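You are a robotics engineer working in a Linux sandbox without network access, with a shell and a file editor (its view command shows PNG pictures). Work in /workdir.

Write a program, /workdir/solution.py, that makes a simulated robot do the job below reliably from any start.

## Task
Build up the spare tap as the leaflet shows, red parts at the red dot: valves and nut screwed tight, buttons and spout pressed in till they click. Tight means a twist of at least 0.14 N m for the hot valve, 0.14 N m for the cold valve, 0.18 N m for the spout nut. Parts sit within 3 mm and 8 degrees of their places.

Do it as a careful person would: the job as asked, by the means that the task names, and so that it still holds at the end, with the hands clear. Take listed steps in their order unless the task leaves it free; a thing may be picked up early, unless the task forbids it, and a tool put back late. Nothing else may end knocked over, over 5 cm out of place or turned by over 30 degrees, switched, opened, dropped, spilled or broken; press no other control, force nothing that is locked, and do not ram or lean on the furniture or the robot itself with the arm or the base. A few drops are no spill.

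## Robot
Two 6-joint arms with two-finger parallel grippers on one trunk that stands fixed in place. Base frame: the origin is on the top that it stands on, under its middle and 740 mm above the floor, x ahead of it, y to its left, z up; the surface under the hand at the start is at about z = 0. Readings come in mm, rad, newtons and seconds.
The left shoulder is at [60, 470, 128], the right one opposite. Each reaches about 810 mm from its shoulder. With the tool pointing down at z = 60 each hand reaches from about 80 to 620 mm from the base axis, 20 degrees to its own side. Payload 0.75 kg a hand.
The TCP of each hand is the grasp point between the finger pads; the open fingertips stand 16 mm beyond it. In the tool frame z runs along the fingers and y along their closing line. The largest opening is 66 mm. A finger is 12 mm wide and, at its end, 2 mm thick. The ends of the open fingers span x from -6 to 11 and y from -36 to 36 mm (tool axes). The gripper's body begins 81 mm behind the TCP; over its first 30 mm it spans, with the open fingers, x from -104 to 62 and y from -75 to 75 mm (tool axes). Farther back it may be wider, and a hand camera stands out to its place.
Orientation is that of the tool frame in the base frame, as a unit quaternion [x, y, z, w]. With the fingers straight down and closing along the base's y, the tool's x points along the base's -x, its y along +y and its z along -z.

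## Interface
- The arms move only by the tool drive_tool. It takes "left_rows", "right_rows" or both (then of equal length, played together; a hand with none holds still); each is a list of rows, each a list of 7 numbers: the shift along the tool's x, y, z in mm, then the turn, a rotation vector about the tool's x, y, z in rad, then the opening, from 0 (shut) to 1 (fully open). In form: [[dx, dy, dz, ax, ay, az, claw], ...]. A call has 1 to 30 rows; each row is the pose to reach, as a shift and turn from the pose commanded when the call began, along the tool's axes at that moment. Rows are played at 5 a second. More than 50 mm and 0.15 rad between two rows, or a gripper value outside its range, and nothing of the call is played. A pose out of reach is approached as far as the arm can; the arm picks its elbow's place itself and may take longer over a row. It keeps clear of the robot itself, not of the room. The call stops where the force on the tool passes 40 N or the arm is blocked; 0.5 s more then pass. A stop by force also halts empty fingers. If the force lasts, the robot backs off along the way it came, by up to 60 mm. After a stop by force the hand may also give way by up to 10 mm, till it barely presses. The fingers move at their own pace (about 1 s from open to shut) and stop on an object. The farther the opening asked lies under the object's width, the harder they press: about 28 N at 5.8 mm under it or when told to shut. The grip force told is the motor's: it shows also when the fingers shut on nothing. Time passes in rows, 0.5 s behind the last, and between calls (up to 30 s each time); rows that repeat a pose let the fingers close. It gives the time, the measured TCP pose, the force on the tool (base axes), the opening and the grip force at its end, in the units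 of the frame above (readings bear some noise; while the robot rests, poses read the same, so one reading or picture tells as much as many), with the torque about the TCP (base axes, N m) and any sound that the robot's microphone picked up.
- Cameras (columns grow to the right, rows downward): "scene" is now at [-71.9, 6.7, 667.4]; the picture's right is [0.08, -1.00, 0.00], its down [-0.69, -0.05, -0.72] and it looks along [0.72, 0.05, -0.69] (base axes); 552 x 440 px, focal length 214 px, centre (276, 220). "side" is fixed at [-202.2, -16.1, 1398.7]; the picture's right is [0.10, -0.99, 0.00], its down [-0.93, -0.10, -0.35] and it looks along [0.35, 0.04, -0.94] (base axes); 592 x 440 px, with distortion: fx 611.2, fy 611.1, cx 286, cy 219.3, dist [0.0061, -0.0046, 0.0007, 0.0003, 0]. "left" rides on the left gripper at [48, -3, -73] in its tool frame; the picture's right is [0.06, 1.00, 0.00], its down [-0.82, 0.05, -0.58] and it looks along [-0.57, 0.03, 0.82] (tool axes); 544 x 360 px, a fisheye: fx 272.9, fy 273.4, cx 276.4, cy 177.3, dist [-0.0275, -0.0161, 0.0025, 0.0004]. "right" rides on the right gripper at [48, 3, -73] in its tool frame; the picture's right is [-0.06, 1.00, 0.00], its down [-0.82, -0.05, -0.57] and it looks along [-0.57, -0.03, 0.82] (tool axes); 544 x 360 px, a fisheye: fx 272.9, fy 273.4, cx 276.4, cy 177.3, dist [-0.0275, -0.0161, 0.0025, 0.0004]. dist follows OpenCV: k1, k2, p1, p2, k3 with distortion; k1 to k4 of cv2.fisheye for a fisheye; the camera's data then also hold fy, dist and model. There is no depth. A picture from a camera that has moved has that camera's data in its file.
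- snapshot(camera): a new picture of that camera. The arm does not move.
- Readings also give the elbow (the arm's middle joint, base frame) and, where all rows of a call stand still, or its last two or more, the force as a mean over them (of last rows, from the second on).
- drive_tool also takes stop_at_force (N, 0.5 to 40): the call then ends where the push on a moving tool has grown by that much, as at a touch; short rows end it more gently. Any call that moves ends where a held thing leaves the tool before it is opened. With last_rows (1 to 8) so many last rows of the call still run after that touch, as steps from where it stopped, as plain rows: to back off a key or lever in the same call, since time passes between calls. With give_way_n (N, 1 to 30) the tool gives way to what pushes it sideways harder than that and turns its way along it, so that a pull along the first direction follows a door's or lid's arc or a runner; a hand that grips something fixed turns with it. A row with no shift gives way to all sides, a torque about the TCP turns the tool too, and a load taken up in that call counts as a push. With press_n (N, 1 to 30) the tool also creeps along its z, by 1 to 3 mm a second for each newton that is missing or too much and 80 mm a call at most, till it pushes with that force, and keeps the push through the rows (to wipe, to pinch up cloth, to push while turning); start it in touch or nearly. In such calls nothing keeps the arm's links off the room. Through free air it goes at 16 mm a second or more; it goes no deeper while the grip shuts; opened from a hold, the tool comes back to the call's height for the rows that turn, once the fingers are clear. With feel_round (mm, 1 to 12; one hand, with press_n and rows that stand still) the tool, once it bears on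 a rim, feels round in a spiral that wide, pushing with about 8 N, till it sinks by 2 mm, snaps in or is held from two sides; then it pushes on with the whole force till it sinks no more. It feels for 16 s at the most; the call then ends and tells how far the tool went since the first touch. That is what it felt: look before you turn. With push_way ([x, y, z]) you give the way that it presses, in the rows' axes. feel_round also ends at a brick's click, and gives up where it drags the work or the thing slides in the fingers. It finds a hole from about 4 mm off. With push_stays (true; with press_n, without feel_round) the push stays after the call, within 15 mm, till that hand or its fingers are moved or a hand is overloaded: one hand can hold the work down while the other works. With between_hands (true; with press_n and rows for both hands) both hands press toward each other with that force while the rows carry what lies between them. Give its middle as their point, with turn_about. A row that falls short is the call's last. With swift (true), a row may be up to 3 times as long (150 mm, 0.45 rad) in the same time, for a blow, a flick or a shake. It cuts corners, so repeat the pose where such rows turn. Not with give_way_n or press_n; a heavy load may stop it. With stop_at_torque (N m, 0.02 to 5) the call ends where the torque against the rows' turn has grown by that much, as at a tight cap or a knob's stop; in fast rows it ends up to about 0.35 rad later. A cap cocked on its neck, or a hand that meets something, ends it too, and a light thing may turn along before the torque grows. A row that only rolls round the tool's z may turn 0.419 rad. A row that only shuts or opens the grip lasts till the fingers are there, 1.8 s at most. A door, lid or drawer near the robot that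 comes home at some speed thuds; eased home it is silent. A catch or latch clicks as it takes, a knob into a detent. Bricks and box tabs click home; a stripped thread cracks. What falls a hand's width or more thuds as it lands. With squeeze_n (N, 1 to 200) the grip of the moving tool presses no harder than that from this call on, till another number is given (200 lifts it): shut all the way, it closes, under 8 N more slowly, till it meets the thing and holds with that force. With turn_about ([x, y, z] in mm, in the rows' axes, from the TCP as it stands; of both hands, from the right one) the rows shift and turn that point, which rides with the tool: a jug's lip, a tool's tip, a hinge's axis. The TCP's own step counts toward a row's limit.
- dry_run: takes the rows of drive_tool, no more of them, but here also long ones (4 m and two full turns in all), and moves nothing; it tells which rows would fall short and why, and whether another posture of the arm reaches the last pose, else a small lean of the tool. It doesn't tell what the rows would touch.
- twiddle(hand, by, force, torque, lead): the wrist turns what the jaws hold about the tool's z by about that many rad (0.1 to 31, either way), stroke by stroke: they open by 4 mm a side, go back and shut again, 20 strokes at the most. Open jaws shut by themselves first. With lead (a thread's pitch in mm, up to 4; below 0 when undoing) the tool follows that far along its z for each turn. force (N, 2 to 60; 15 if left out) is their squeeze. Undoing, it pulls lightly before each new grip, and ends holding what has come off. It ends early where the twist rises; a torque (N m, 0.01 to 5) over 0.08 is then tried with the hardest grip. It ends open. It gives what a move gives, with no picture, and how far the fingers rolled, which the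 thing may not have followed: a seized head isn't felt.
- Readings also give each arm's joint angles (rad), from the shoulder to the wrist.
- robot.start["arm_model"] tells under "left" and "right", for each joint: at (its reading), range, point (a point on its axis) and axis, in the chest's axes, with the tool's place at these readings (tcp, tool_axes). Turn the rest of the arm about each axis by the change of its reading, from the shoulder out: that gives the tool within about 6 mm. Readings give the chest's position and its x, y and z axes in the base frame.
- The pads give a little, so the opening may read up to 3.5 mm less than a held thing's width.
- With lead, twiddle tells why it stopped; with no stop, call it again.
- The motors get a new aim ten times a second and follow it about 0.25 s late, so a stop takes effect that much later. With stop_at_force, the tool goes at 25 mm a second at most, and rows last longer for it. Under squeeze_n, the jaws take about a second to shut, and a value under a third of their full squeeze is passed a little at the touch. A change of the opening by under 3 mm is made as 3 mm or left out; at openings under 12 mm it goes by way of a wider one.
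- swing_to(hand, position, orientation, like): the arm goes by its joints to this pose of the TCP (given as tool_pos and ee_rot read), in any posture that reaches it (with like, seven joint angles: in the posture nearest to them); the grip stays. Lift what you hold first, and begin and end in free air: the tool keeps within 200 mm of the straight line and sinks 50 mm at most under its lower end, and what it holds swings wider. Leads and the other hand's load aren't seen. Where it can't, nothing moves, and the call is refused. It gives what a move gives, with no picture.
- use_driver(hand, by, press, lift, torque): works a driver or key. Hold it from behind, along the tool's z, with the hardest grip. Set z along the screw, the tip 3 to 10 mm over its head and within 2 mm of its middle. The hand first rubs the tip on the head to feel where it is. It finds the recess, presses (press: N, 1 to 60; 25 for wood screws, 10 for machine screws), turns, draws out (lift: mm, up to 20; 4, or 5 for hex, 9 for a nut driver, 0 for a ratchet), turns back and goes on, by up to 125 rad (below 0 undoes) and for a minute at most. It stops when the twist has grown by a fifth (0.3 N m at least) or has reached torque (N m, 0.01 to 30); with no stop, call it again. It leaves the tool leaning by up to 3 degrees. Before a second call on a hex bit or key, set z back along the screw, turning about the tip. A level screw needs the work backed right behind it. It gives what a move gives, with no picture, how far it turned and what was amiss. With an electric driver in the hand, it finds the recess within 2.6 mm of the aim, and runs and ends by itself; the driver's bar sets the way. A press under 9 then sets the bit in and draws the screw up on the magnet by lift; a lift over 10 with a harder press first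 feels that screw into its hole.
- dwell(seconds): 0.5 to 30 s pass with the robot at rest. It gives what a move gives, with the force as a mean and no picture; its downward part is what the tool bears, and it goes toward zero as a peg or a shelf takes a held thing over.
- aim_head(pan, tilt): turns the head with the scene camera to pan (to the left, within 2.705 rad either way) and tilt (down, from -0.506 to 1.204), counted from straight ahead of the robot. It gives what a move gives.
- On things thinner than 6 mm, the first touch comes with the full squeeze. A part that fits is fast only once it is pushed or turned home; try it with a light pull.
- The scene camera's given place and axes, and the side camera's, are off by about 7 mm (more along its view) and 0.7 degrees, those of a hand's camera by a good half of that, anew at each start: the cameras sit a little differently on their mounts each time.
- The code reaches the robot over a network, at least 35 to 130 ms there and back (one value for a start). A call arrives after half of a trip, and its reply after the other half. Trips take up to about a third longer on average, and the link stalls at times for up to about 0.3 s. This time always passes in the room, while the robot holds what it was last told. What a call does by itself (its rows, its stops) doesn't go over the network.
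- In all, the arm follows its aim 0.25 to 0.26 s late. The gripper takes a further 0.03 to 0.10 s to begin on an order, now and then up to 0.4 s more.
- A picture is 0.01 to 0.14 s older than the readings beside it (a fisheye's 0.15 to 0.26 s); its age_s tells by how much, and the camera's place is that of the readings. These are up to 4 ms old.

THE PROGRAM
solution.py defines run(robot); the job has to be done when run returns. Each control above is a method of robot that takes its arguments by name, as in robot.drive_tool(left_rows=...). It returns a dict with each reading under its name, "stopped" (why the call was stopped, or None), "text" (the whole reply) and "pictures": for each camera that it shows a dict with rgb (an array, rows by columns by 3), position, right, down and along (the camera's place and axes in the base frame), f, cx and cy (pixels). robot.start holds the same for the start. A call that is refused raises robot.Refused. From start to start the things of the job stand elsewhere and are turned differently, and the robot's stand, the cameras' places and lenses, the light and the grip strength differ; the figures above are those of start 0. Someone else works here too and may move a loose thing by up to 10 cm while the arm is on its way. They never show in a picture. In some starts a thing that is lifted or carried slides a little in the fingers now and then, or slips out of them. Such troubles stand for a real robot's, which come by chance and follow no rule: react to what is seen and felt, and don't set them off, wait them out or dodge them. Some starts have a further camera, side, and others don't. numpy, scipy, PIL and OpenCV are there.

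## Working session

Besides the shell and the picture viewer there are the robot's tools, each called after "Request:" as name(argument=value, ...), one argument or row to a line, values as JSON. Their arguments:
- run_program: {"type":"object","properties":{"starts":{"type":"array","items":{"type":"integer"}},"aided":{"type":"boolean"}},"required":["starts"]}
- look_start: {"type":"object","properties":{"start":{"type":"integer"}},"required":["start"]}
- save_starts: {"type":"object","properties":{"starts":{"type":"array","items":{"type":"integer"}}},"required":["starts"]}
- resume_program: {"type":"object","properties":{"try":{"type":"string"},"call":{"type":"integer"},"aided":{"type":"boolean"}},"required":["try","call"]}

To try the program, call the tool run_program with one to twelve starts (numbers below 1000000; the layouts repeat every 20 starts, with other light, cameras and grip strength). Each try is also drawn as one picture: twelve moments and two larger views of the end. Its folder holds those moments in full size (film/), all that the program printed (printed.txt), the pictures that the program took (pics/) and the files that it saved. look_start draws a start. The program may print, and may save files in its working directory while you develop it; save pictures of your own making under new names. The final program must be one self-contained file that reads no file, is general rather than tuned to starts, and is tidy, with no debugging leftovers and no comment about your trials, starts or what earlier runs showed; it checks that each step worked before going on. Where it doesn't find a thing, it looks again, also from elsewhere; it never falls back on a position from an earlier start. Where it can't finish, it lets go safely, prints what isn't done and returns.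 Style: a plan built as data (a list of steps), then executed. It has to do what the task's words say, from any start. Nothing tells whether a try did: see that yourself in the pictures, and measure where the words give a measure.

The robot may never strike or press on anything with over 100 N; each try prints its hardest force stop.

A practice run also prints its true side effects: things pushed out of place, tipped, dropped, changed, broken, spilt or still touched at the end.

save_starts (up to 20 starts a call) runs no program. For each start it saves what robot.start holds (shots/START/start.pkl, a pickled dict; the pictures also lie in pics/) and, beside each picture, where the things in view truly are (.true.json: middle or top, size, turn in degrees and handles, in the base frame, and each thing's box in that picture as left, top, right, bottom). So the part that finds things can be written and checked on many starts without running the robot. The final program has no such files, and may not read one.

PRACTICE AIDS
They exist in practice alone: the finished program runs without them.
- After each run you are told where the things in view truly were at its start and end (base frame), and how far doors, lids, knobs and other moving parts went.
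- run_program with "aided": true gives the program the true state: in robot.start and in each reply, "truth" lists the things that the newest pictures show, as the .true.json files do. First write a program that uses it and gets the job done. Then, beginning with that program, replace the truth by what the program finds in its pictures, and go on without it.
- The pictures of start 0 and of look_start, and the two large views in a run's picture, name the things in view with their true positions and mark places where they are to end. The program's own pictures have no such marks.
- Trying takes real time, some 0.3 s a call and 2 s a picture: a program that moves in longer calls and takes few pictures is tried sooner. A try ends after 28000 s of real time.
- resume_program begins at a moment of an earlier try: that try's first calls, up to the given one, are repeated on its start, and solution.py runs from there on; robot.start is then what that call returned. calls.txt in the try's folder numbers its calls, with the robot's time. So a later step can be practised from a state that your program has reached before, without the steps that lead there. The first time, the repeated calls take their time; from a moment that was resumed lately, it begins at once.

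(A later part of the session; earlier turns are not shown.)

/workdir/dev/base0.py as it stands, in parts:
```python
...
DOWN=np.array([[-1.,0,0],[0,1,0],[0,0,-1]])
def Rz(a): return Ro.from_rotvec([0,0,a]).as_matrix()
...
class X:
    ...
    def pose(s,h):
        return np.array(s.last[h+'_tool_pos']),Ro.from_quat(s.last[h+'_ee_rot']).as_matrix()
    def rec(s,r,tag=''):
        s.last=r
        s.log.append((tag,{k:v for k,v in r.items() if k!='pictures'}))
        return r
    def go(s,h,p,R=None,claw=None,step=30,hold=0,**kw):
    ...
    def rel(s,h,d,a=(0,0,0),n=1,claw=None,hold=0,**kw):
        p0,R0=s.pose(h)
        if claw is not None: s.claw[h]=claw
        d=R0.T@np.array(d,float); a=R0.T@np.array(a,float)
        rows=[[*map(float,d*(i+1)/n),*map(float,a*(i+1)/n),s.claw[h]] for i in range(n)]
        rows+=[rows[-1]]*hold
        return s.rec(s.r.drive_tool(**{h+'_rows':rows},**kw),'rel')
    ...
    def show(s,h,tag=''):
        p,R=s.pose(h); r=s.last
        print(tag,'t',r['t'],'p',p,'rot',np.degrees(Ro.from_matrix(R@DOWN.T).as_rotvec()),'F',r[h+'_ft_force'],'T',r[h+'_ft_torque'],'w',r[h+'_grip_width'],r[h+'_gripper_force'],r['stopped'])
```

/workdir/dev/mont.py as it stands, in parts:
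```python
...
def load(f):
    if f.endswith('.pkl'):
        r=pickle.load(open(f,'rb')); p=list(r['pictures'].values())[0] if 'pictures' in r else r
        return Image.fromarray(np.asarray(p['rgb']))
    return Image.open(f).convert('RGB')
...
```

View /workdir/v/a.png

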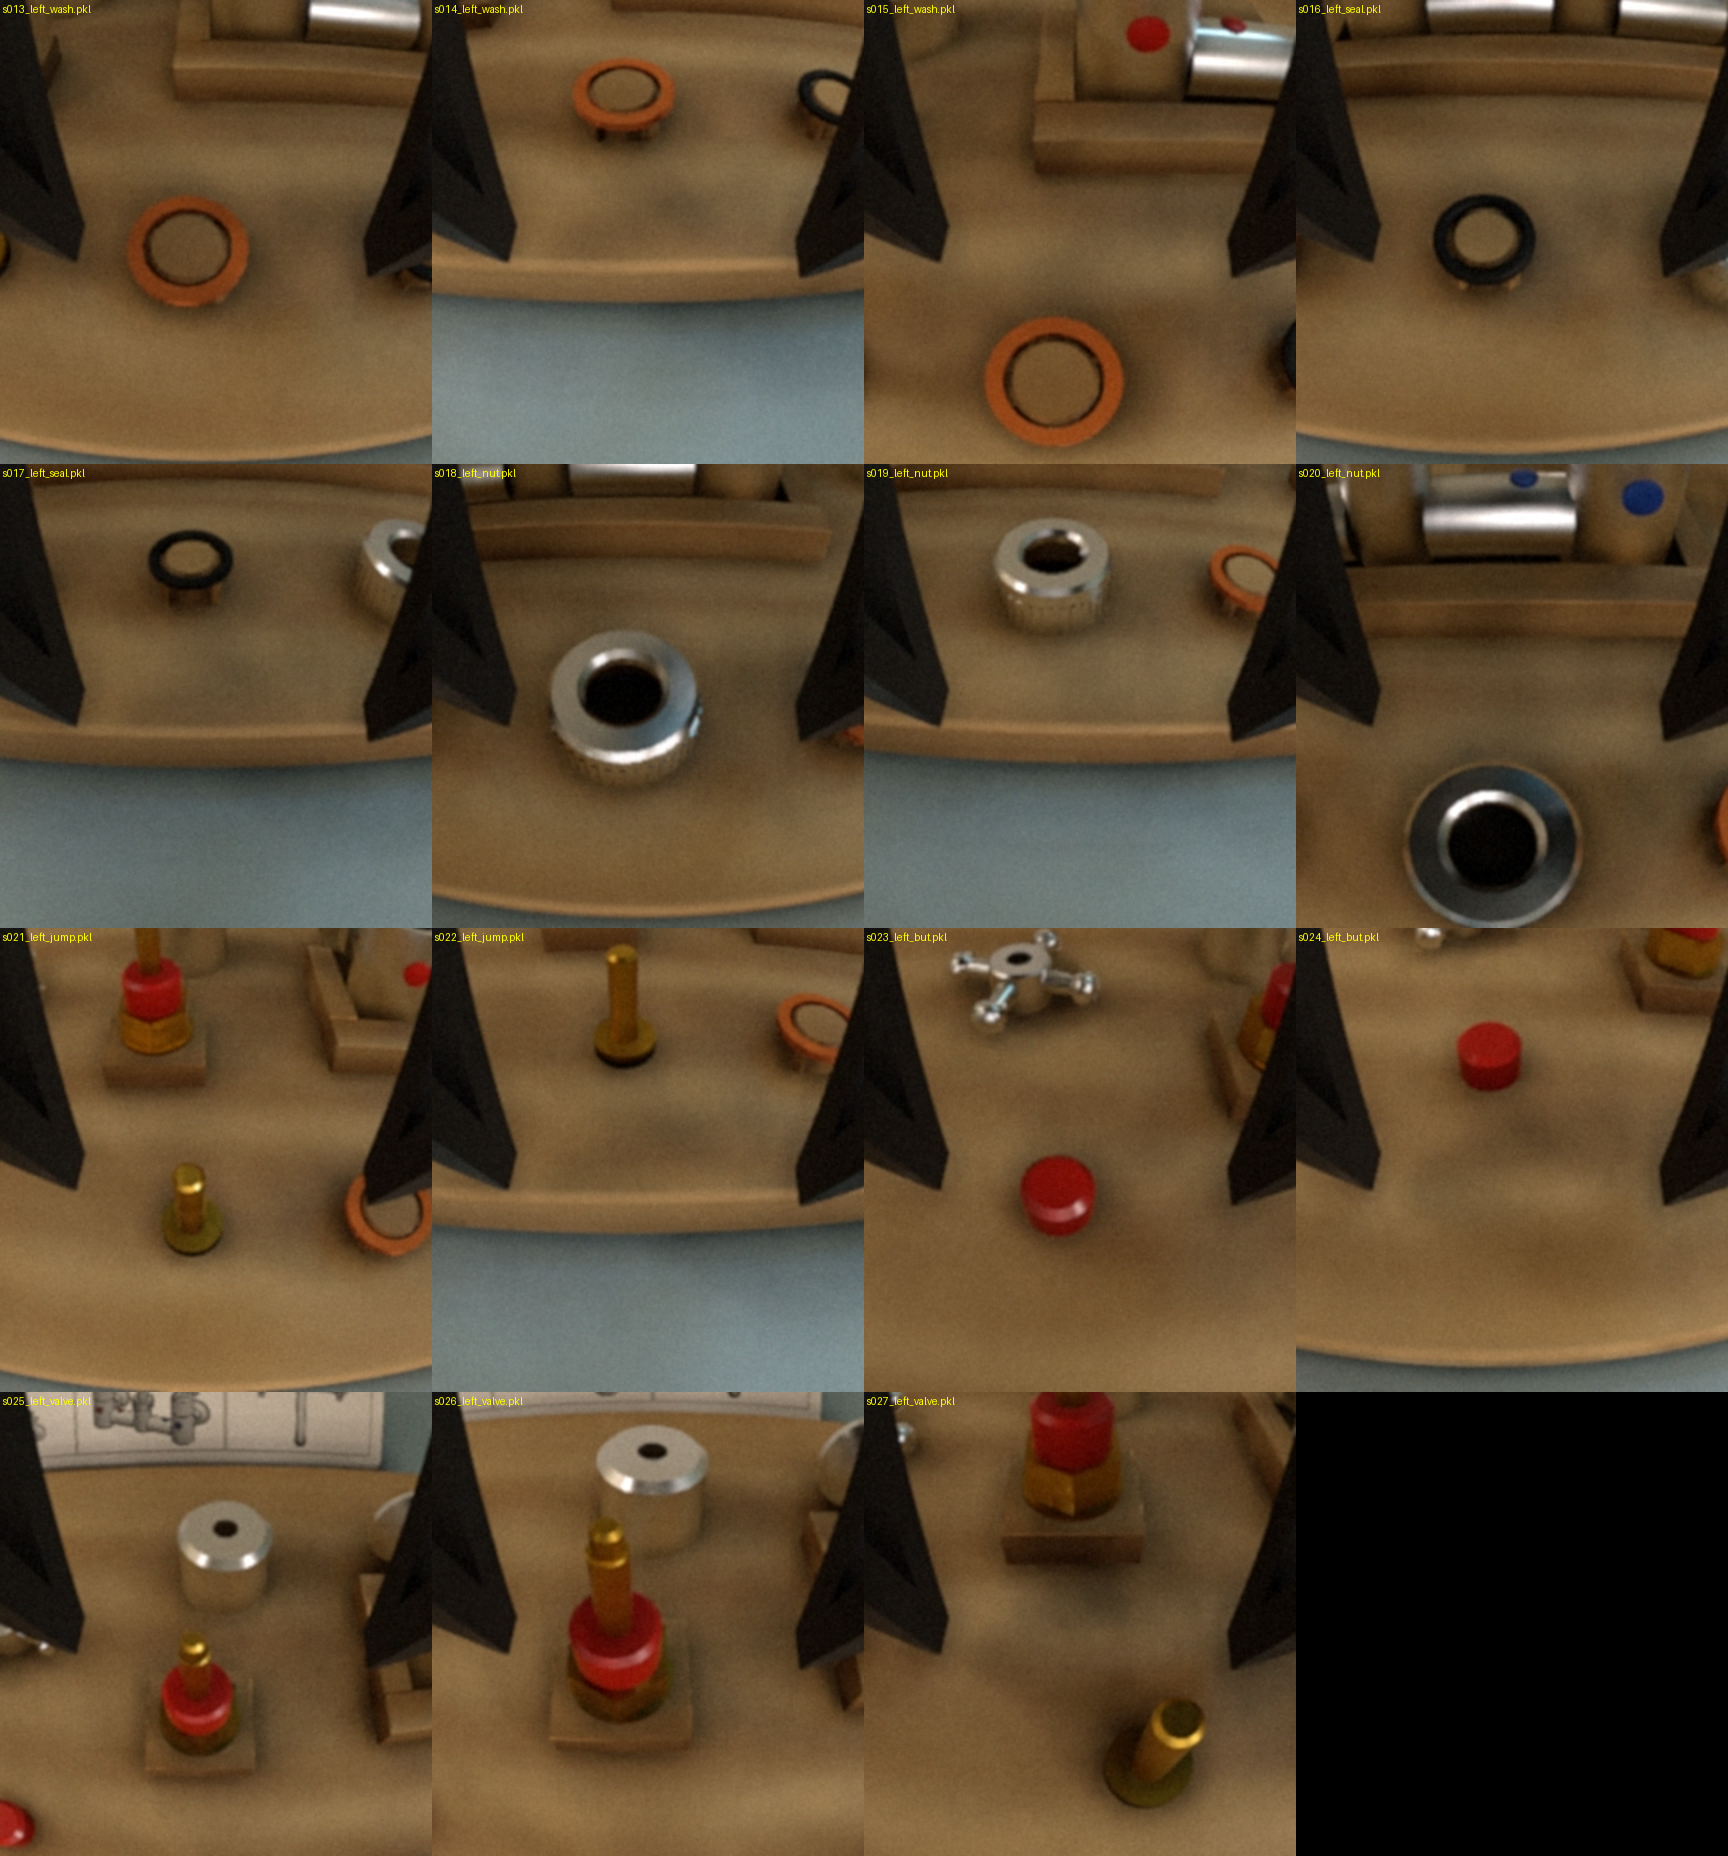

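View /workdir/v/b.png

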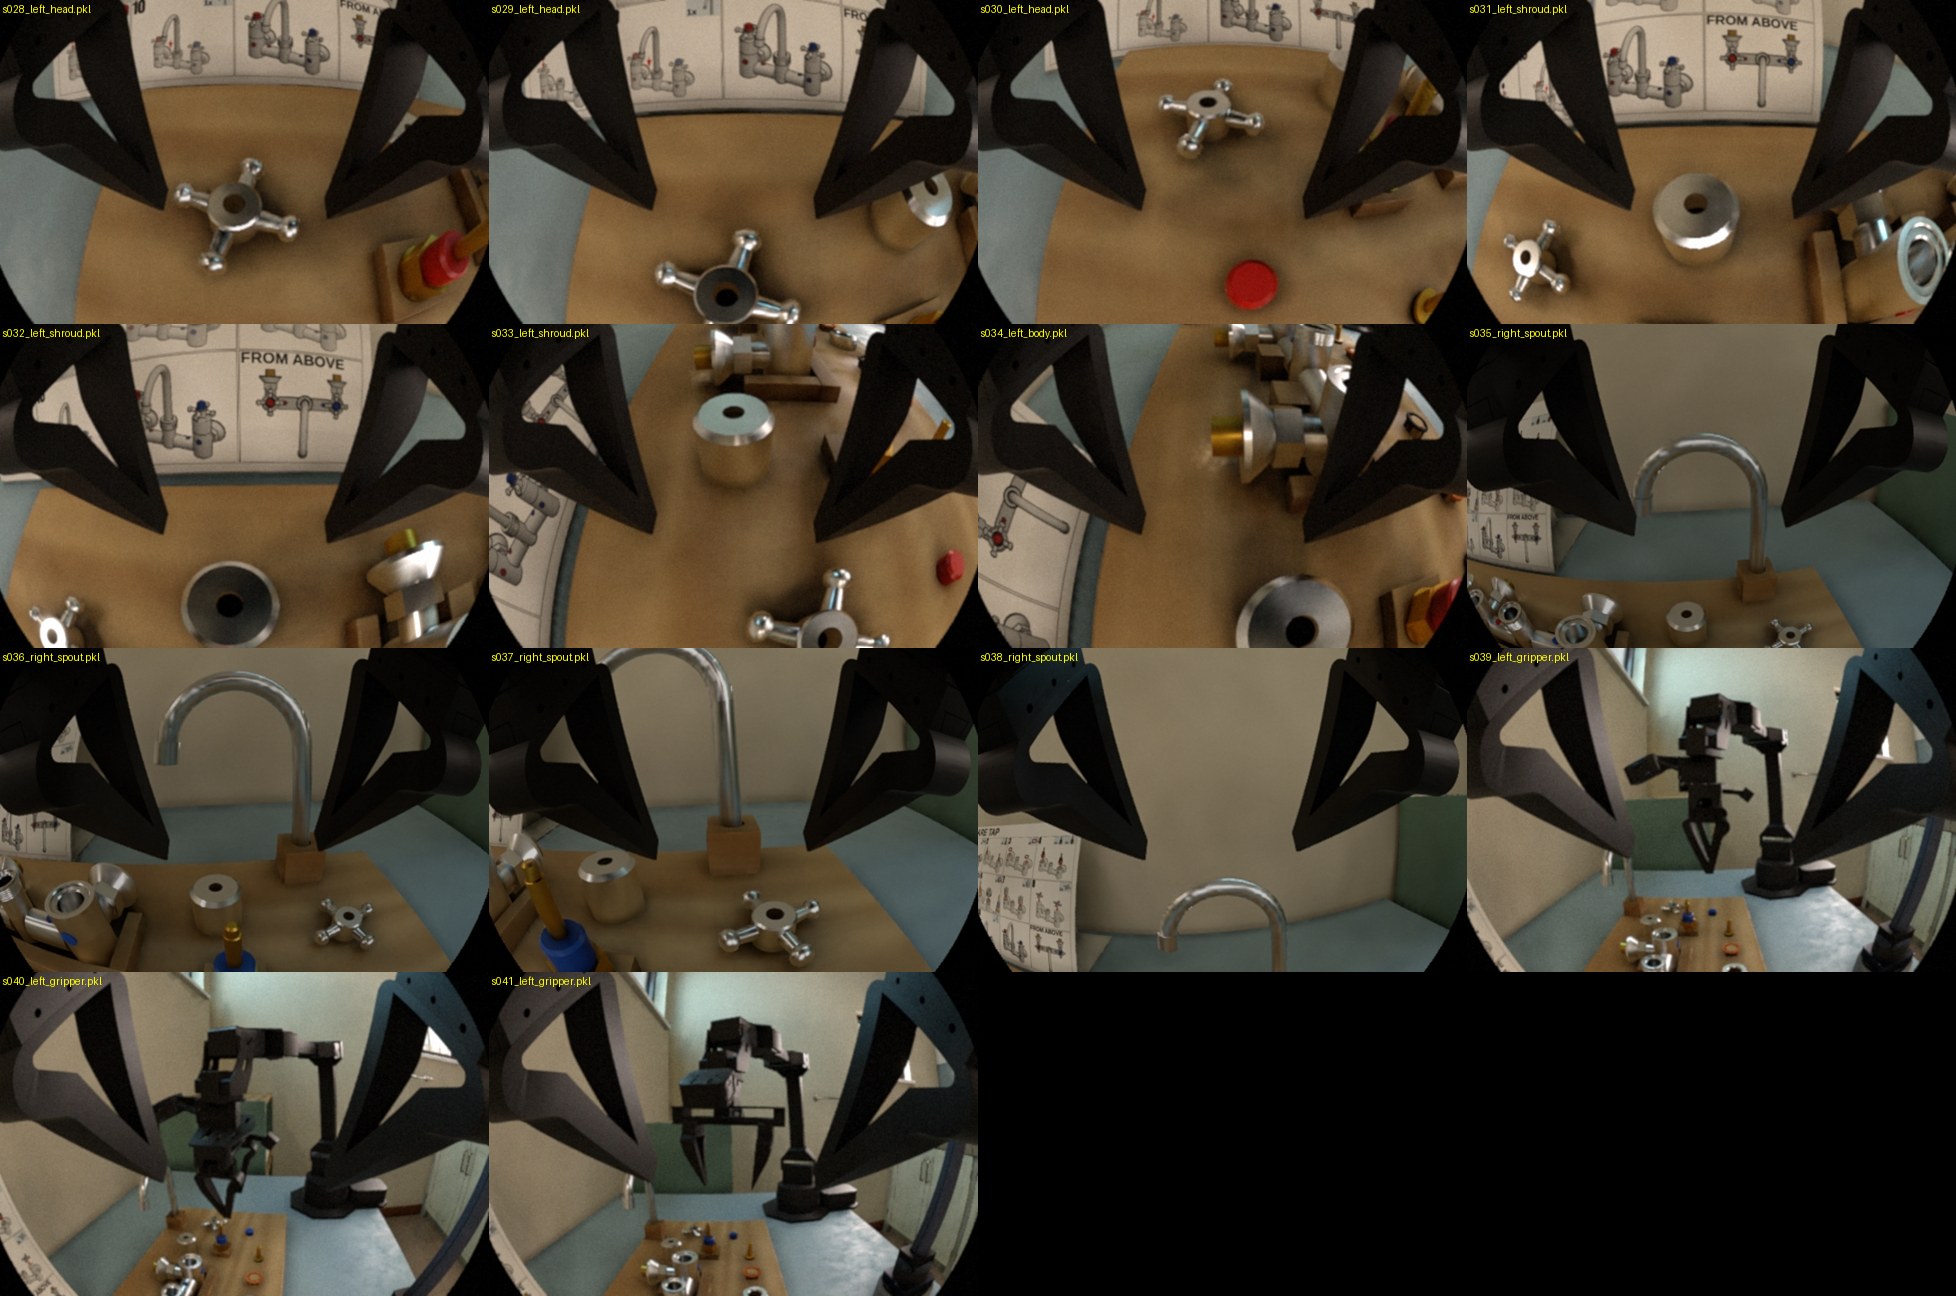

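```bash
cd /workdir; python3 dev/mont.py runs/004_start0/s039*.pkl runs/004_start0/s041*.pkl -c 2 -s 3.2 --crop 190,70,410,330 -o v/a.png;  python3 dev/mont.py runs/004_start0/s027*.pkl runs/004_start0/s037*.pkl runs/004_start0/s012*.pkl runs/004_start0/s011*.pkl -c 2 -s 1.6 -o v/b.png
```

```text
(no output)
```

View /workdir/v/a.png

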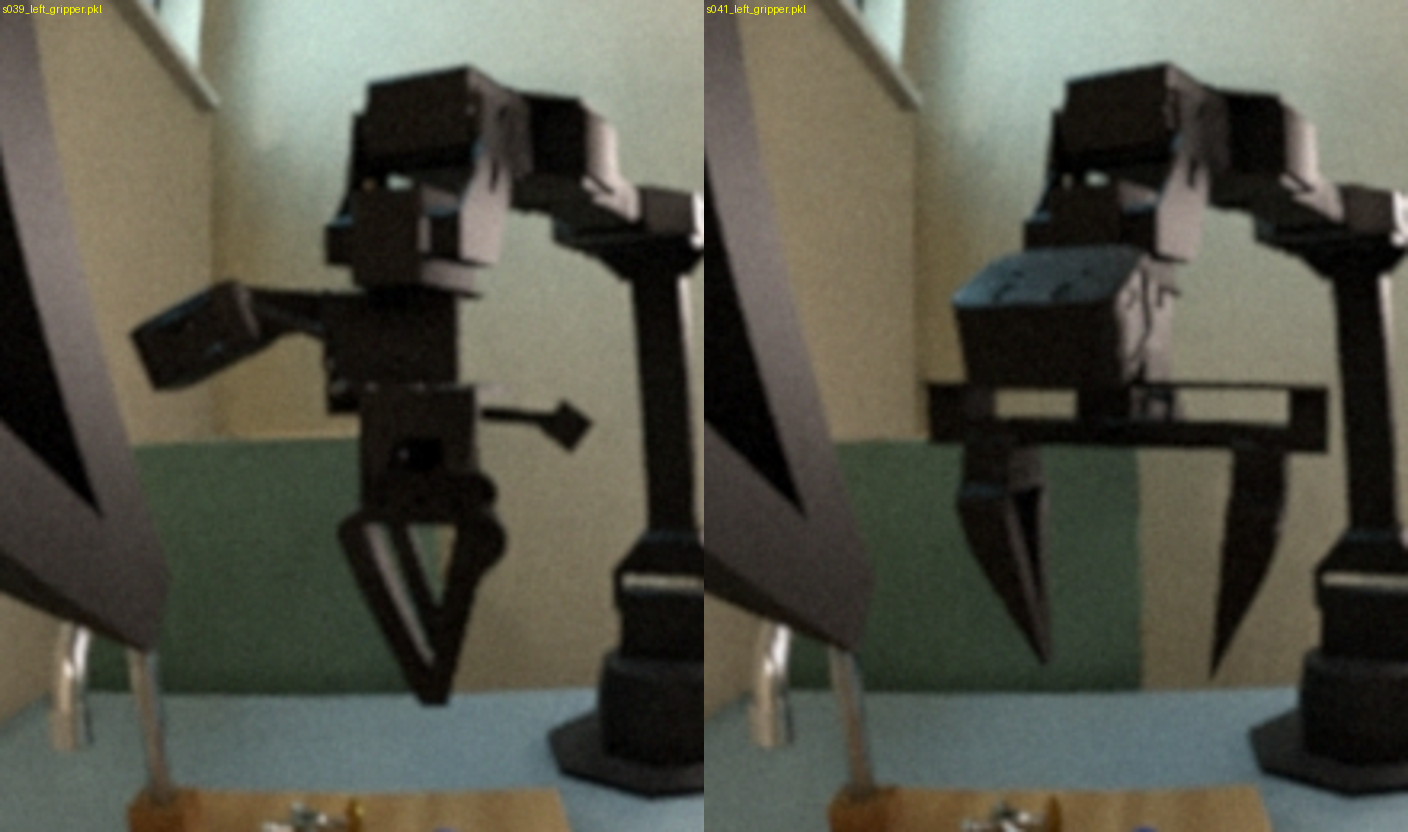

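View /workdir/v/b.png

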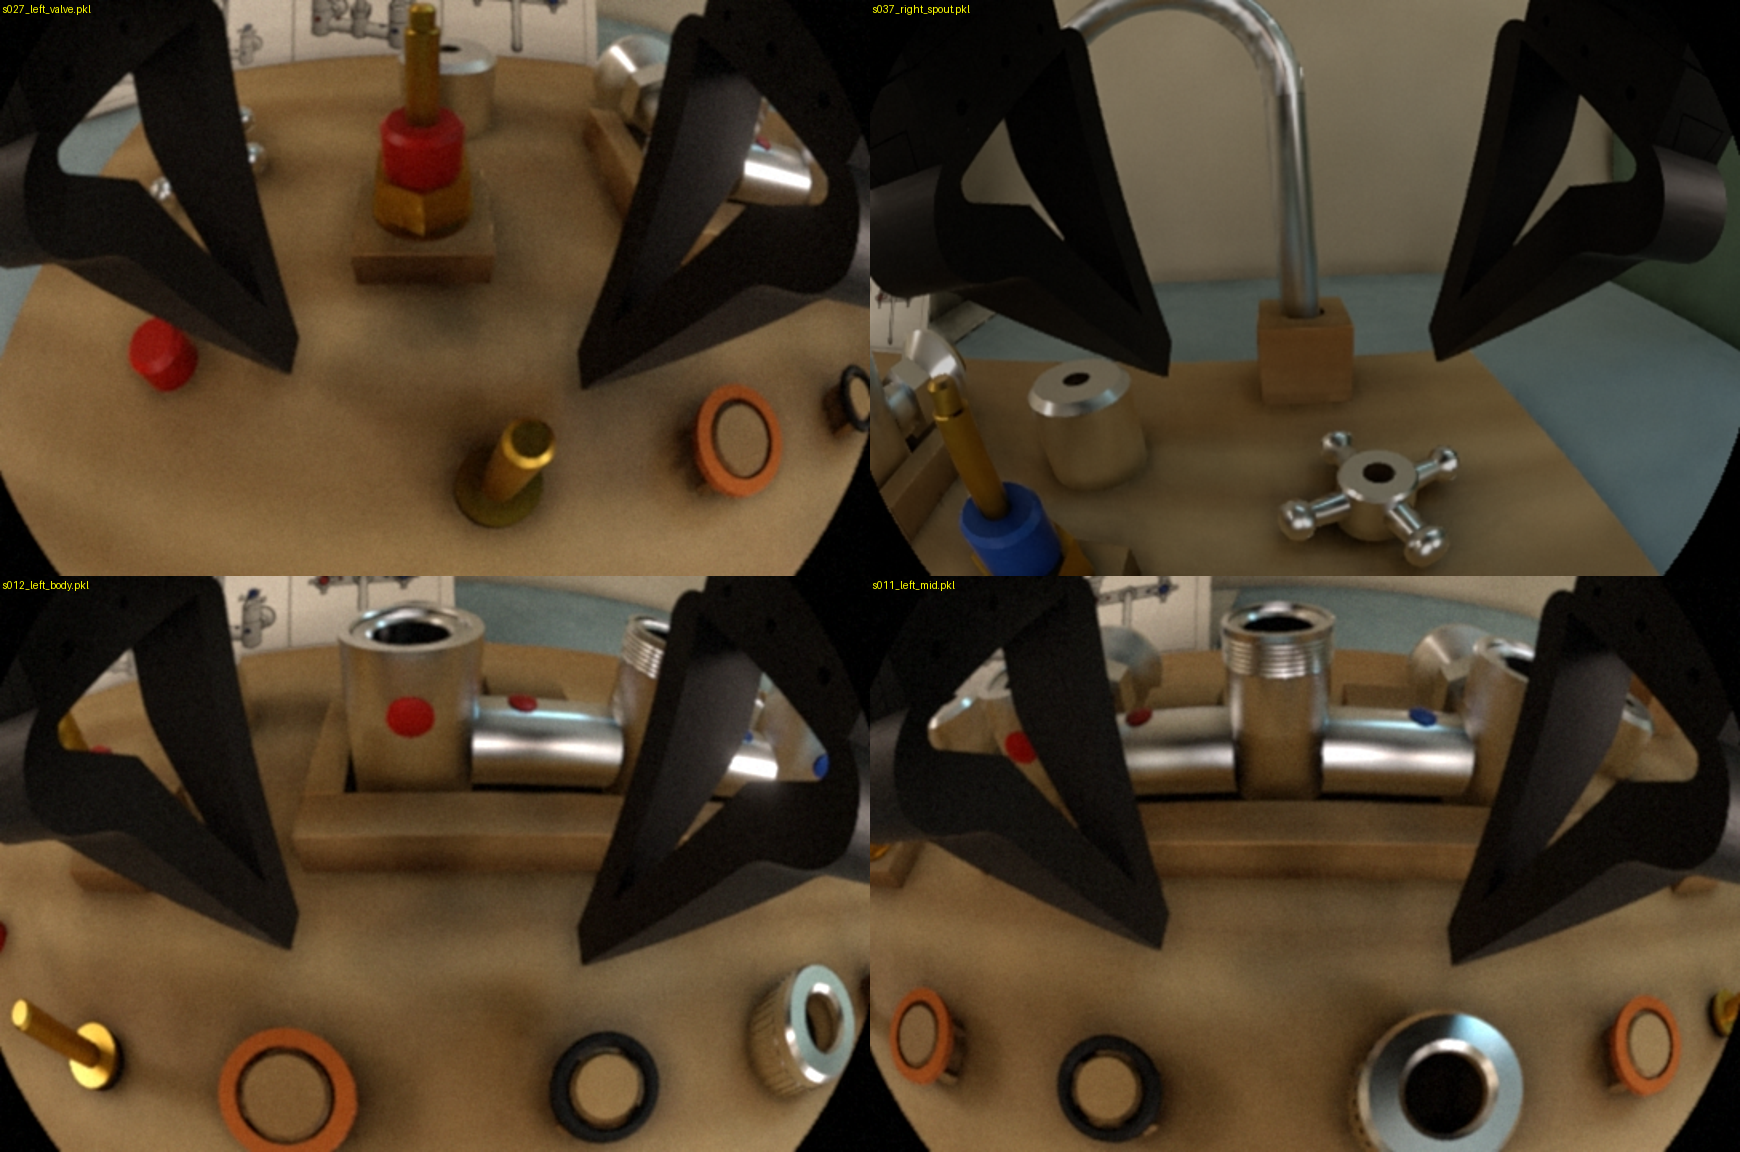

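```bash
cd /workdir; cat > dev/geo.py <<'EOF'
import numpy as np, pickle, glob, cv2
from scipy.spatial.transform import Rotation as Ro
from scipy.optimize import least_squares
np.set_printoptions(precision=2,suppress=True,linewidth=200)
def Rv(v): return Ro.from_rotvec(v).as_matrix()
def rv(R): return Ro.from_matrix(R).as_rotvec()
class Cam:
    def __init__(s,p):
        s.rgb=np.asarray(p['rgb']); s.f=np.array([p['f'],p.get('fy',p['f'])]); s.c=np.array([p['cx'],p['cy']])
        s.k=np.array(p.get('dist',[0,0,0,0,0]),float); s.fish=p.get('model')=='fisheye'
        R=np.array([p['right'],p['down'],p['along']],float).T
        u,_,vt=np.linalg.svd(R); s.R=u@vt; s.t=np.array(p['position'],float)
    def pc(s,X):
        X=np.asarray(X,float)
        if s.fish:
            r=np.hypot(X[...,0],X[...,1])+1e-12; th=np.arctan2(r,X[...,2]); t2=th*th; k=s.k
            d=th*(1+t2*(k[0]+t2*(k[1]+t2*(k[2]+t2*k[3]))))
            return X[...,:2]*(d/r)[...,None]*s.f+s.c
        return X[...,:2]/X[...,2:]*s.f+s.c
    def proj(s,X,R=None,t=None):
        R=s.R if R is None else R; t=s.t if t is None else t
        return s.pc((np.asarray(X,float)-t)@R)
    def rayc(s,uv):
        m=(np.asarray(uv,float)-s.c)/s.f
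        if s.fish:
            d=np.linalg.norm(m,axis=-1)+1e-12; th=d.copy(); k=s.k
            for _ in range(12):
                t2=th*th; th=d/(1+t2*(k[0]+t2*(k[1]+t2*(k[2]+t2*k[3]))))
            return np.concatenate([m*(np.sin(th)/d)[...,None],np.cos(th)[...,None]],-1)
        v=np.concatenate([m,np.ones_like(m[...,:1])],-1); return v/np.linalg.norm(v,axis=-1,keepdims=True)
    def onz(s,uv,z):
        v=s.rayc(uv)@s.R.T
        return s.t+v*((z-s.t[2])/v[...,2])[...,None]
def loadsnap(f):
    r=pickle.load(open(f,'rb')); h=list(r['pictures'])[0]; c=Cam(r['pictures'][h]); c.truth=r.get('truth'); c.state=r.get('state'); c.hand=h; c.name=f.split('/')[-1][:-4]
    return c
def circ(c,r,z,n=48):
    a=np.arange(n)*2*np.pi/n
    return np.stack([c[0]+r*np.cos(a),c[1]+r*np.sin(a),np.full(n,float(z))],1)
EOF
python3 - <<'EOF'
import sys; sys.path.insert(0,'dev')
from geo import *
c=loadsnap('runs/004_start0/s013_left_wash.pkl')
print(c.truth); 
r=pickle.load(open('runs/004_start0/s013_left_wash.pkl','rb')); print(r['taken'],r['text'])
EOF
```

```text
[{'name': 'valve jumper', 'centre': [223.0, 140.0, 42.0], 'size': [18.0, 18.0, 35.0], 'yaw': -90.0, 'tilt': 0, 'foot_top_z': [24.0, 59.0]}, {'name': 'fibre washer', 'centre': [223.0, 80.0, 35.0], 'size': [29.0, 29.0, 2.0], 'yaw': -90.0, 'tilt': 0, 'foot_top_z': [34.0, 37.0]}, {'name': 'valve shroud', 'centre': [368.0, 145.0, 41.0], 'size': [38.0, 38.0, 34.0], 'yaw': -90.0, 'tilt': 0, 'foot_top_z': [24.0, 58.0]}, {'name': 'cross head', 'centre': [338.0, 240.0, 33.0], 'size': [59.0, 59.0, 18.0], 'yaw': -110.0, 'tilt': 0, 'foot_top_z': [24.0, 42.0]}, {'name': 'valve jumper', 'centre': [223.0, -180.0, 42.0], 'size': [18.0, 18.0, 35.0], 'yaw': -90.0, 'tilt': 0, 'foot_top_z': [24.0, 59.0]}, {'name': 'fibre washer', 'centre': [223.0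, -120.0, 35.0], 'size': [29.0, 29.0, 2.0], 'yaw': -90.0, 'tilt': 0, 'foot_top_z': [34.0, 37.0]}, {'name': 'valve shroud', 'centre': [368.0, -185.0, 41.0], 'size': [38.0, 38.0, 34.0], 'yaw': -90.0, 'tilt': 0, 'foot_top_z': [24.0, 58.0]}, {'name': 'cross head', 'centre': [338.0, -280.0, 33.0], 'size': [59.0, 59.0, 18.0], 'yaw': -70.0, 'tilt': 0, 'foot_top_z': [24.0, 42.0]}, {'name': 'spout seal', 'centre': [223.0, 15.0, 36.0], 'size': [25.0, 25.0, 4.0], 'yaw': -90.0, 'tilt': 0, 'foot_top_z': [34.0, 38.0]}, {'name': 'hot valve', 'centre': [298.0, 155.0, 60.0], 'size': [29.0, 29.0, 70.0], 'yaw': -90.0, 'tilt': 0, 'foot_top_z': [25.0, 95.0]}, {'name': 'index button', 'centre': [253.0, 225.0, 30.0], 'size': [18.0, 18.0, 12.0], 'yaw': -90.0, 'tilt': 0, 'foot_top_z': [24.0, 36.0]}, {'name': 'cold valve', 'centre': [298.0, -195.0, 60.0], 'size': [29.0, 29.0, 70.0], 'yaw': -90.0, 'tilt': 0, 'foot_top_z': [25.0, 95.0]}, {'name': 'index button', 'centre': [253.0, -265.0, 30.0], 'size': [18.0, 18.0, 12.0], 'yaw': -90.0, 'tilt': 0, 'foot_top_z': [24.0, 36.0]}, {'name': 'spout nut', 'centre': [223.0, -55.0, 33.0], 'size': [36.0, 36.0, 18.0], 'yaw': -90.0, 'tilt': 0, 'foot_top_z': [24.0, 42.0]}, {'name': 'swan neck spout', 'centre': [425.0, -205.0, 117.0], 'size': [21.0, 132.0, 190.0], 'yaw': 180.0, 'tilt': 3, 'foot_top_z': [18.0, 215.0]}, {'name': 'mixer board', 'centre': [313.0, -20.0, 30.0], 'size': [680.0, 280.0, 59.0], 'yaw': -90.0, 'tilt': 0, 'foot_top_z': [0.0, 59.0]}]
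 taken
```

```bash
cd /workdir; cat > dev/ov0.py <<'EOF'
import sys; sys.path.insert(0,'dev')
from geo import *
def model():
    L=[]
    for s in (1,-1):
        y=lambda d:-20+s*d
        L+= [circ((223,y(160)),9,30),circ((223,y(160)),3.5,59),circ((223,y(100)),14.5,36.5),circ((368,y(165)),19,55),circ((368,y(165)),4.5,58),circ((338,y(260)),4.5,42),circ((338,y(260)),11,42),
             circ((298,y(175)),10,65),circ((298,y(175)),3,95),circ((253,y(245)),9,36),circ((253,y(245)),9,24),circ((325,y(77.5)),21,88),circ((325,y(77.5)),15,88)]
    L+=[circ((223,15),12.5,36),circ((223,-55),18,40),circ((223,-55),9,40),circ((325,-20),15,88)]
    a=np.linspace(0,1,60)[:,None]
    P=np.array([[173,-360,24],[453,-360,24],[453,320,24],[173,320,24],[173,-360,24.]])
    L.append(np.concatenate([P[i]*(1-a)+P[i+1]*a for i in range(4)]))
    return L
def draw(c,L,R=None,t=None,S=2,col=(0,255,0)):
    im=cv2.resize(c.rgb,None,fx=S,fy=S,interpolation=cv2.INTER_CUBIC)
    for P in L:
        uv=(c.proj(P,R,t)+0.5)*S-0.5
        for u in uv: cv2.circle(im,tuple(np.round(u).astype(int)),1,col,-1)
    return im
if __name__=='__main__':
    fs=sorted(glob.glob('runs/004_start0/s0*.pkl'))
    ims=[draw(loadsnap(fs[i]),model(),S=1.5)[::-1,::-1] for i in (4,9,13,21,28,35)]
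    cv2.imwrite('v/a.png',np.vstack([np.hstack(ims[i:i+2]) for i in (0,2,4)])[...,::-1])
EOF
python3 dev/ov0.py
```

```text
(no output)
```

View /workdir/v/a.png

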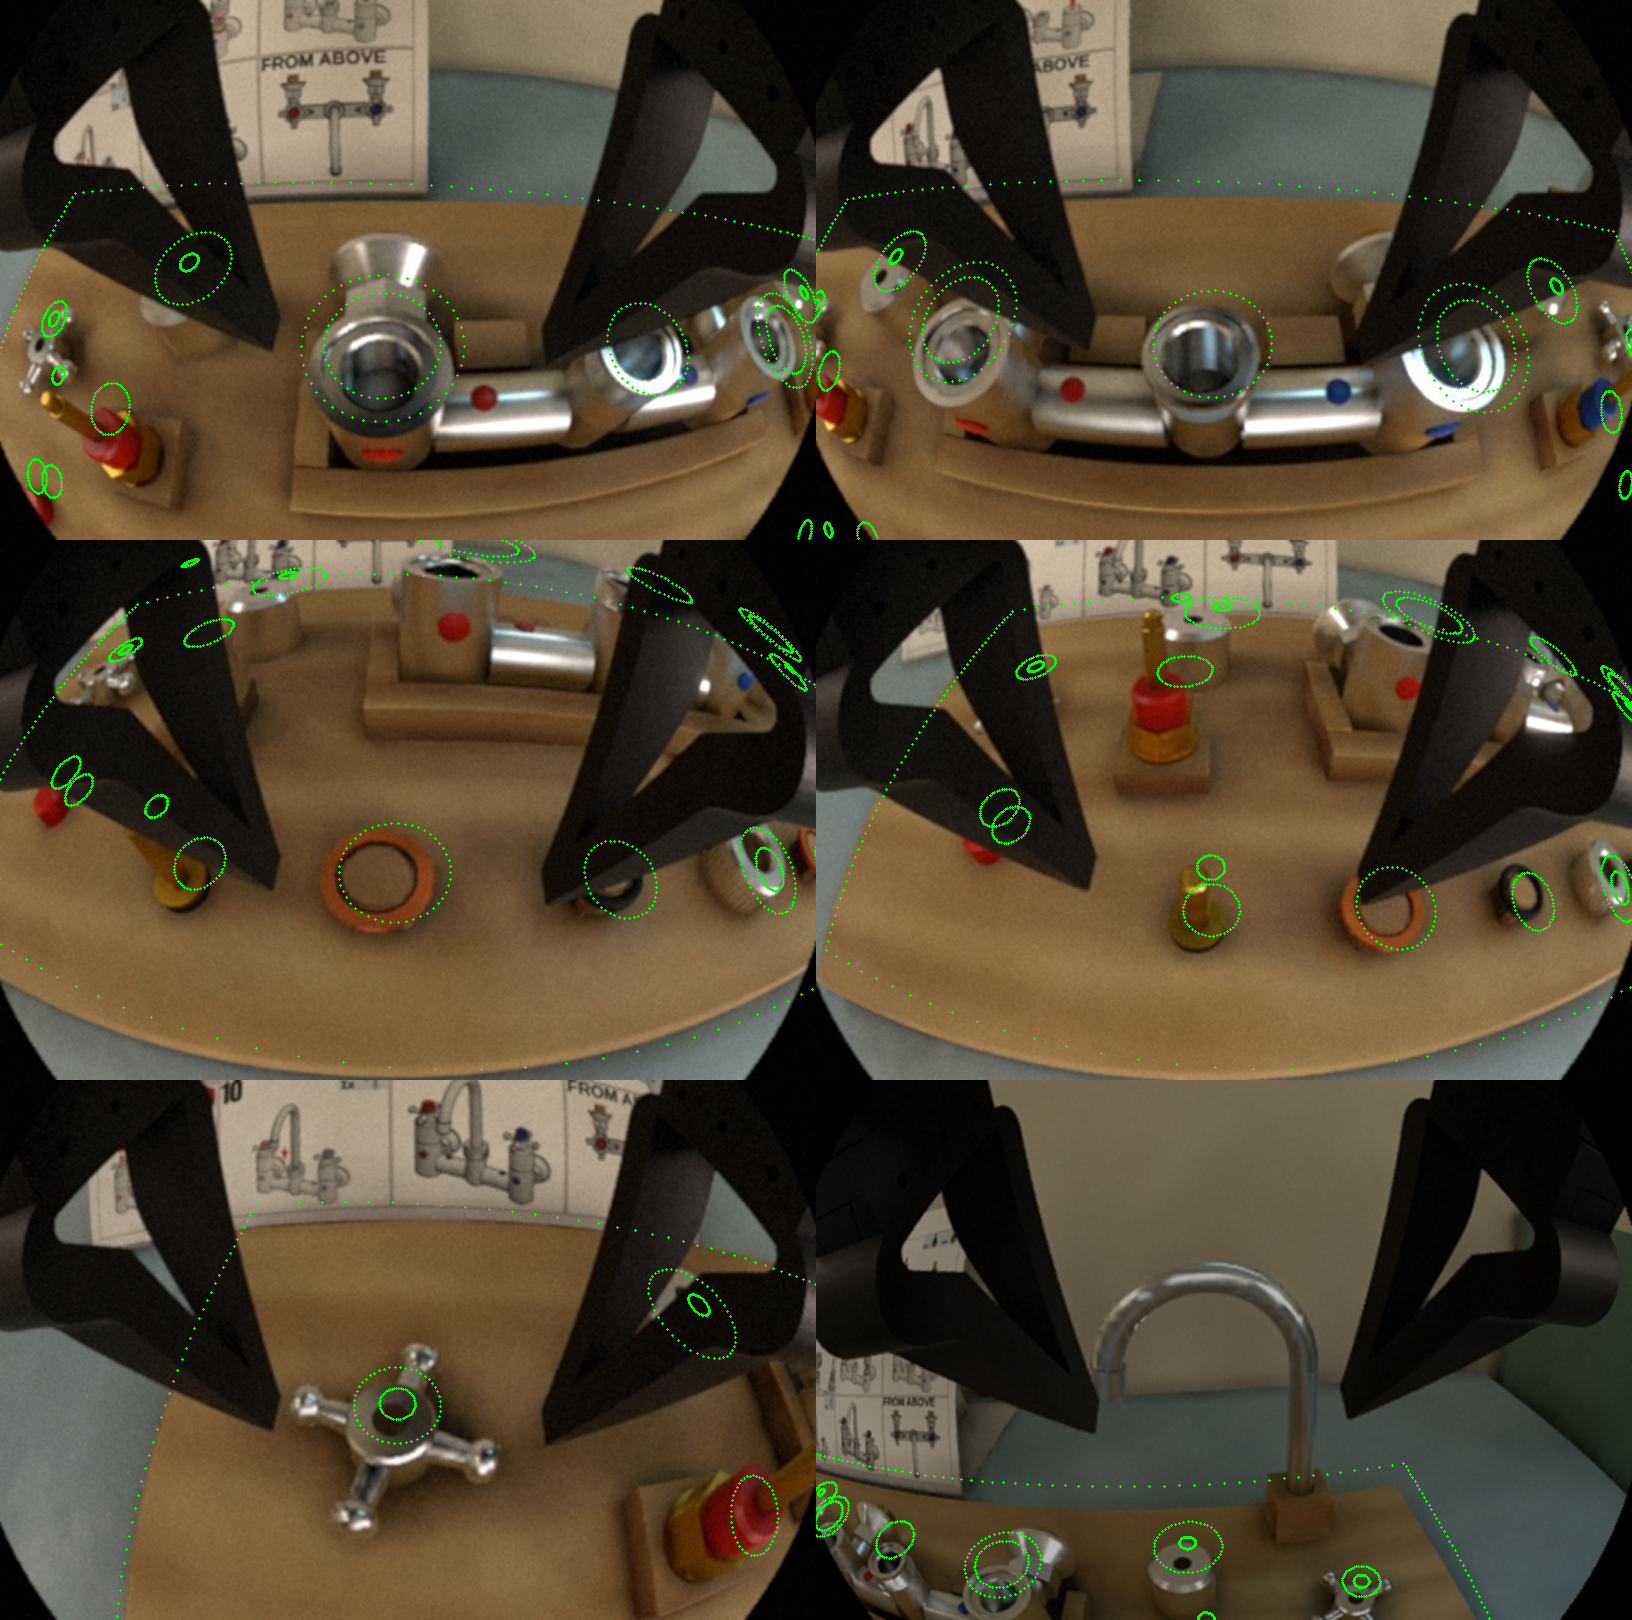

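```bash
cd /workdir; cat dev/base0.py > solution.py; cat >> solution.py <<'EOF'
def run(robot):
    x=X(robot); h='left'
    def snap(tag):
        r=x.r.snapshot(camera=h); r['state']=x.log[-1][1]
        pickle.dump(r,open(f's{x.n:03d}_{h}_{tag}.pkl','wb')); x.n+=1
    x.go('right',[200,-330,260],DOWN)
    x.go(h,[325,55,150],DOWN,hold=2);x.show(h,'start')
    x.rec(robot.dwell(seconds=2)); x.show(h,'dwell')
    x.rec(robot.dwell(seconds=5)); x.show(h,'dwell')
    for ax,name in [((0.8,0.6,0),'tang'),((0.6,-0.8,0),'rad'),((0,0,1),'z')]:
        ax=np.array(ax); p0=x.pose(h)[0]; c=0; out=[]
        for d in [1]*7+[-1]*14+[1]*7:
            c+=d; x.rel(h,ax*d); p=x.pose(h)[0]-p0
            out.append((c,p@np.array([0.8,0.6,0]),p@np.array([0.6,-0.8,0]),p[2]))
        print(name); print(np.array(out).T)
    # dither
    def dither(d,amp,n=8):
        p0,R0=x.pose(h); rows=[]
        for i in range(n):
            a=amp*(1-i/n)*(-1)**i
            rows.append([*map(float,R0.T@(np.array(d)+a*np.array([0.8,0.6,1.0]))),0,0,0,1])
        rows.append([*map(float,R0.T@np.array(d,float)),0,0,0,1])
        x.rec(robot.drive_tool(left_rows=rows))
    for d in [(0,0,0),(0,0,0),(0.5,0,0),(0.5,0,0),(0,0.5,0),(0,-0.5,0),(0,0,1),(-1,0,-1)]:
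        dither(d,6); x.show(h,'dither'+str(d))
    x.go(h,[230,200,150],DOWN,hold=2)
    for c in [1,0.75,0.5,0.3,0.15,0.0]:
        x.rel(h,(0,0,0),claw=c,hold=5); x.show(h,'claw%g'%c); snap('claw')
    x.rel(h,(0,0,0),claw=1,hold=5)
    for yaw in [0,-40,-80,-120,-80,-40,0,40,80,120]:
        x.go(h,[260,60,170],Rz(np.radians(yaw))@DOWN,hold=3); x.show(h,'yaw'); snap('yaw')
    pickle.dump(x.log,open('log.pkl','wb'))
EOF
```

```text
(no output)
```

Request:
run_program(
  starts=[0],
)

```text
start 0: the program ran to its end; ended at 138 s after 130 calls; force stops 0; side effects: none; picture: runs/005_start0/film.png
truly, at the start (base frame, mm): valve jumper middle [223.0, 140.0, 42.0], turned -90.0 degrees; fibre washer middle [223.0, 80.0, 35.0], turned -90.0 degrees; valve shroud middle [368.0, 145.0, 41.0], turned -90.0 degrees; cross head middle [338.0, 240.0, 33.0], turned -110.0 degrees; valve jumper middle [223.0, -180.0, 42.0], turned -90.0 degrees; fibre washer middle [223.0, -120.0, 35.0], turned -90.0 degrees; valve shroud middle [368.0, -185.0, 41.0], turned -90.0 degrees; cross head middle [338.0, -280.0, 33.0], turned -70.0 degrees; spout seal middle [223.0, 15.0, 36.0], turned -90.0 degrees; hot valve middle [298.0, 155.0, 60.0], turned -90.0 degrees; index button middle [253.0, 225.0, 30.0], turned -90.0 degrees; cold valve middle [298.0, -195.0, 60.0], turned -90.0 degrees; index button middle [253.0, -265.0, 30.0], turned -90.0 degrees; spout nut middle [223.0, -55.0, 33.0], turned -90.0 degrees; swan neck spout middle [425.0, -205.0, 117.0], turned 180.0 degrees; mixer body middle [350.0, -20.0, 56.0], turned -90.0 degrees
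truly, at the end (base frame, mm): valve jumper middle [223.0, 140.0, 42.0], turned -90.0 degrees; fibre washer middle [223.0, 80.0, 35.0], turned -90.0 degrees; valve shroud middle [368.0, 145.0, 41.0], turned -90.0 degrees; cross head middle [338.0, 240.0, 33.0], turned -110.0 degrees; valve jumper middle [223.0, -180.0, 42.0], turned -90.0 degrees; fibre washer middle [223.0, -120.0, 35.0], turned -90.0 degrees; valve shroud middle [368.0, -185.0, 41.0], turned -90.0 degrees; cross head middle [338.0, -280.0, 33.0], turned -70.0 degrees; spout seal middle [223.0, 15.0, 36.0], turned -90.0 degrees; hot valve middle [298.0, 155.0, 60.0], turned -90.0 degrees; index button middle [253.0, 225.0, 30.0], turned -90.0 degrees; cold valve middle [298.0, -195.0, 60.0], turned -90.0 degrees; index button middle [253.0, -265.0, 30.0], turned -90.0 degrees; spout nut middle [223.0, -55.0, 33.0], turned -90.0 degrees; swan neck spout middle [425.0, -205.0, 117.0], turned 180.0 degrees; mixer body middle [350.0, -20.0, 56.0], turned -90.0 degrees
r(0.5, 0, 0) t 88.0 p [326.2  55.3 152. ] rot [-0.23 -0.23  0.11] F [-0.9, 1.1, 0.1] T [-0.04, 0.03, -0.01] w 66.0 0.0 None
dither(0, 0.5, 0) t 90.4 p [326.6  55.9 151.9] rot [-0.11 -0.23  0.11] F [-1.0, 0.8, 0.1] T [-0.02, 0.01, 0.01] w 66.0 0.1 None
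dither(0, -0.5, 0) t 92.8 p [325.2  54.9 151.8] rot [-0.23 -0.23  0.  ] F [-0.1, 0.6, 0.0] T [0.02, 0.04, -0.02] w 66.0 0.0 None
dither(0, 0, 1) t 95.2 p [326.   55.4 152.5] rot [-0.11 -0.23  0.11] F [0.1, 0.5, 0.0] T [-0.03, 0.05, 0.0] w 66.0 0.1 None
dither(-1, 0, -1) t 97.5 p [324.7  55.  151.3] rot [-0.11 -0.23  0.  ] F [1.1, 0.2, 0.1] T [-0.04, 0.08, -0.04] w 66.0 0.2 None
claw1 t 101.5 p [233.  198.3 149.2] rot [0.34 0.11 0.23] F [1.9, -2.7, 0.7] T [0.05, -0.02, 0.0] w 66.0 0.0 None
claw0.75 t 103.6 p [231.9 199.  149.2] rot [0.23 0.23 0.23] F [1.4, -2.6, 0.5] T [0.1, 0.01, -0.03] w 50.0 0.1 None
claw0.5 t 105.6 p [231.9 199.  149.2] rot [0.23 0.23 0.23] F [2.1, -1.2, -1.0] T [-0.04, -0.08, 0.01] w 33.0 0.0 None
claw0.3 t 107.7 p [231.9 199.  149.2] rot [0.23 0.23 0.23] F [1.2, -0.9, -0.1] T [-0.06, -0.06, 0.02] w 20.1 0.0 None
claw0.15 t 109.8 p [231.9 199.  149.2] rot [0.23 0.23 0.23] F [0.1, -1.1, -1.1] T [-0.03, -0.04, 0.01] w 9.9 0.1 None
claw0 t 111.8 p [231.9 199.  149.2] rot [0.23 0.23 0.23] F [0.8, -1.6, -0.6] T [-0.03, -0.03, -0.01] w 0.0 22.2 None
yaw t 116.7 p [258.2  64.3 171.4] rot [0. 0. 0.] F [-2.3, 3.7, -0.9] T [-0.06, -0.01, 0.01] w 66.0 0.2 None
yaw t 119.2 p [260.2  58.7 169.9] rot [ -0.12  -0.23 -39.77] F [-2.2, 3.6, -1.3] T [-0.09, -0.02, -0.01] w 66.0 0.2 None
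yaw t 121.7 p [259.8  59.4 169.9] rot [  0.    -0.12 -80.18] F [-1.3, 1.7, -0.9] T [-0.04, 0.0, 0.0] w 66.0 0.0 None
yaw t 124.1 p [259.8  59.5 169.9] rot [   0.14    0.14 -119.9 ] F [-1.4, 1.4, 0.2] T [-0.05, -0.01, 0.01] w 66.0 0.1 None
yaw t 126.6 p [259.7  59.7 169.9] rot [  0.12   0.   -80.34] F [-0.7, 1.9, -1.1] T [-0.09, -0.02, 0.02] w 66.0 0.2 None
yaw t 129.1 p [259.   59.8 169.9] rot [  0.12   0.23 -40.35] F [-1.4, 2.7, -1.3] T [-0.07, -0.03, 0.01] w 66.0 0.0 None
yaw t 131.5 p [260.5  59.  169.8] rot [-0.23 -0.11  0.11] F [0.4, -1.2, 0.2] T [0.01, 0.06, 0.03] w 66.0 0.1 None
yaw t 134.0 p [260.1  58.9 169.8] rot [-0.12  0.12 39.99] F [0.3, -1.4, 0.4] T [0.02, 0.03, 0.01] w 66.0 0.1 None
yaw t 136.5 p [260.8  59.5 169.4] rot [-0.12 -0.12 80.02] F [1.3, -2.0, 0.4] T [-0.03, 0.06, -0.02] w 66.0 0.0 None
yaw t 138.3 p [260.3  62.6 167.5] rot [  0.68  -0.27 111.7 ] F [0.3, -2.2, 0.3] T [0.1, 0.04, 0.0] w 66.0 0.1 None
```

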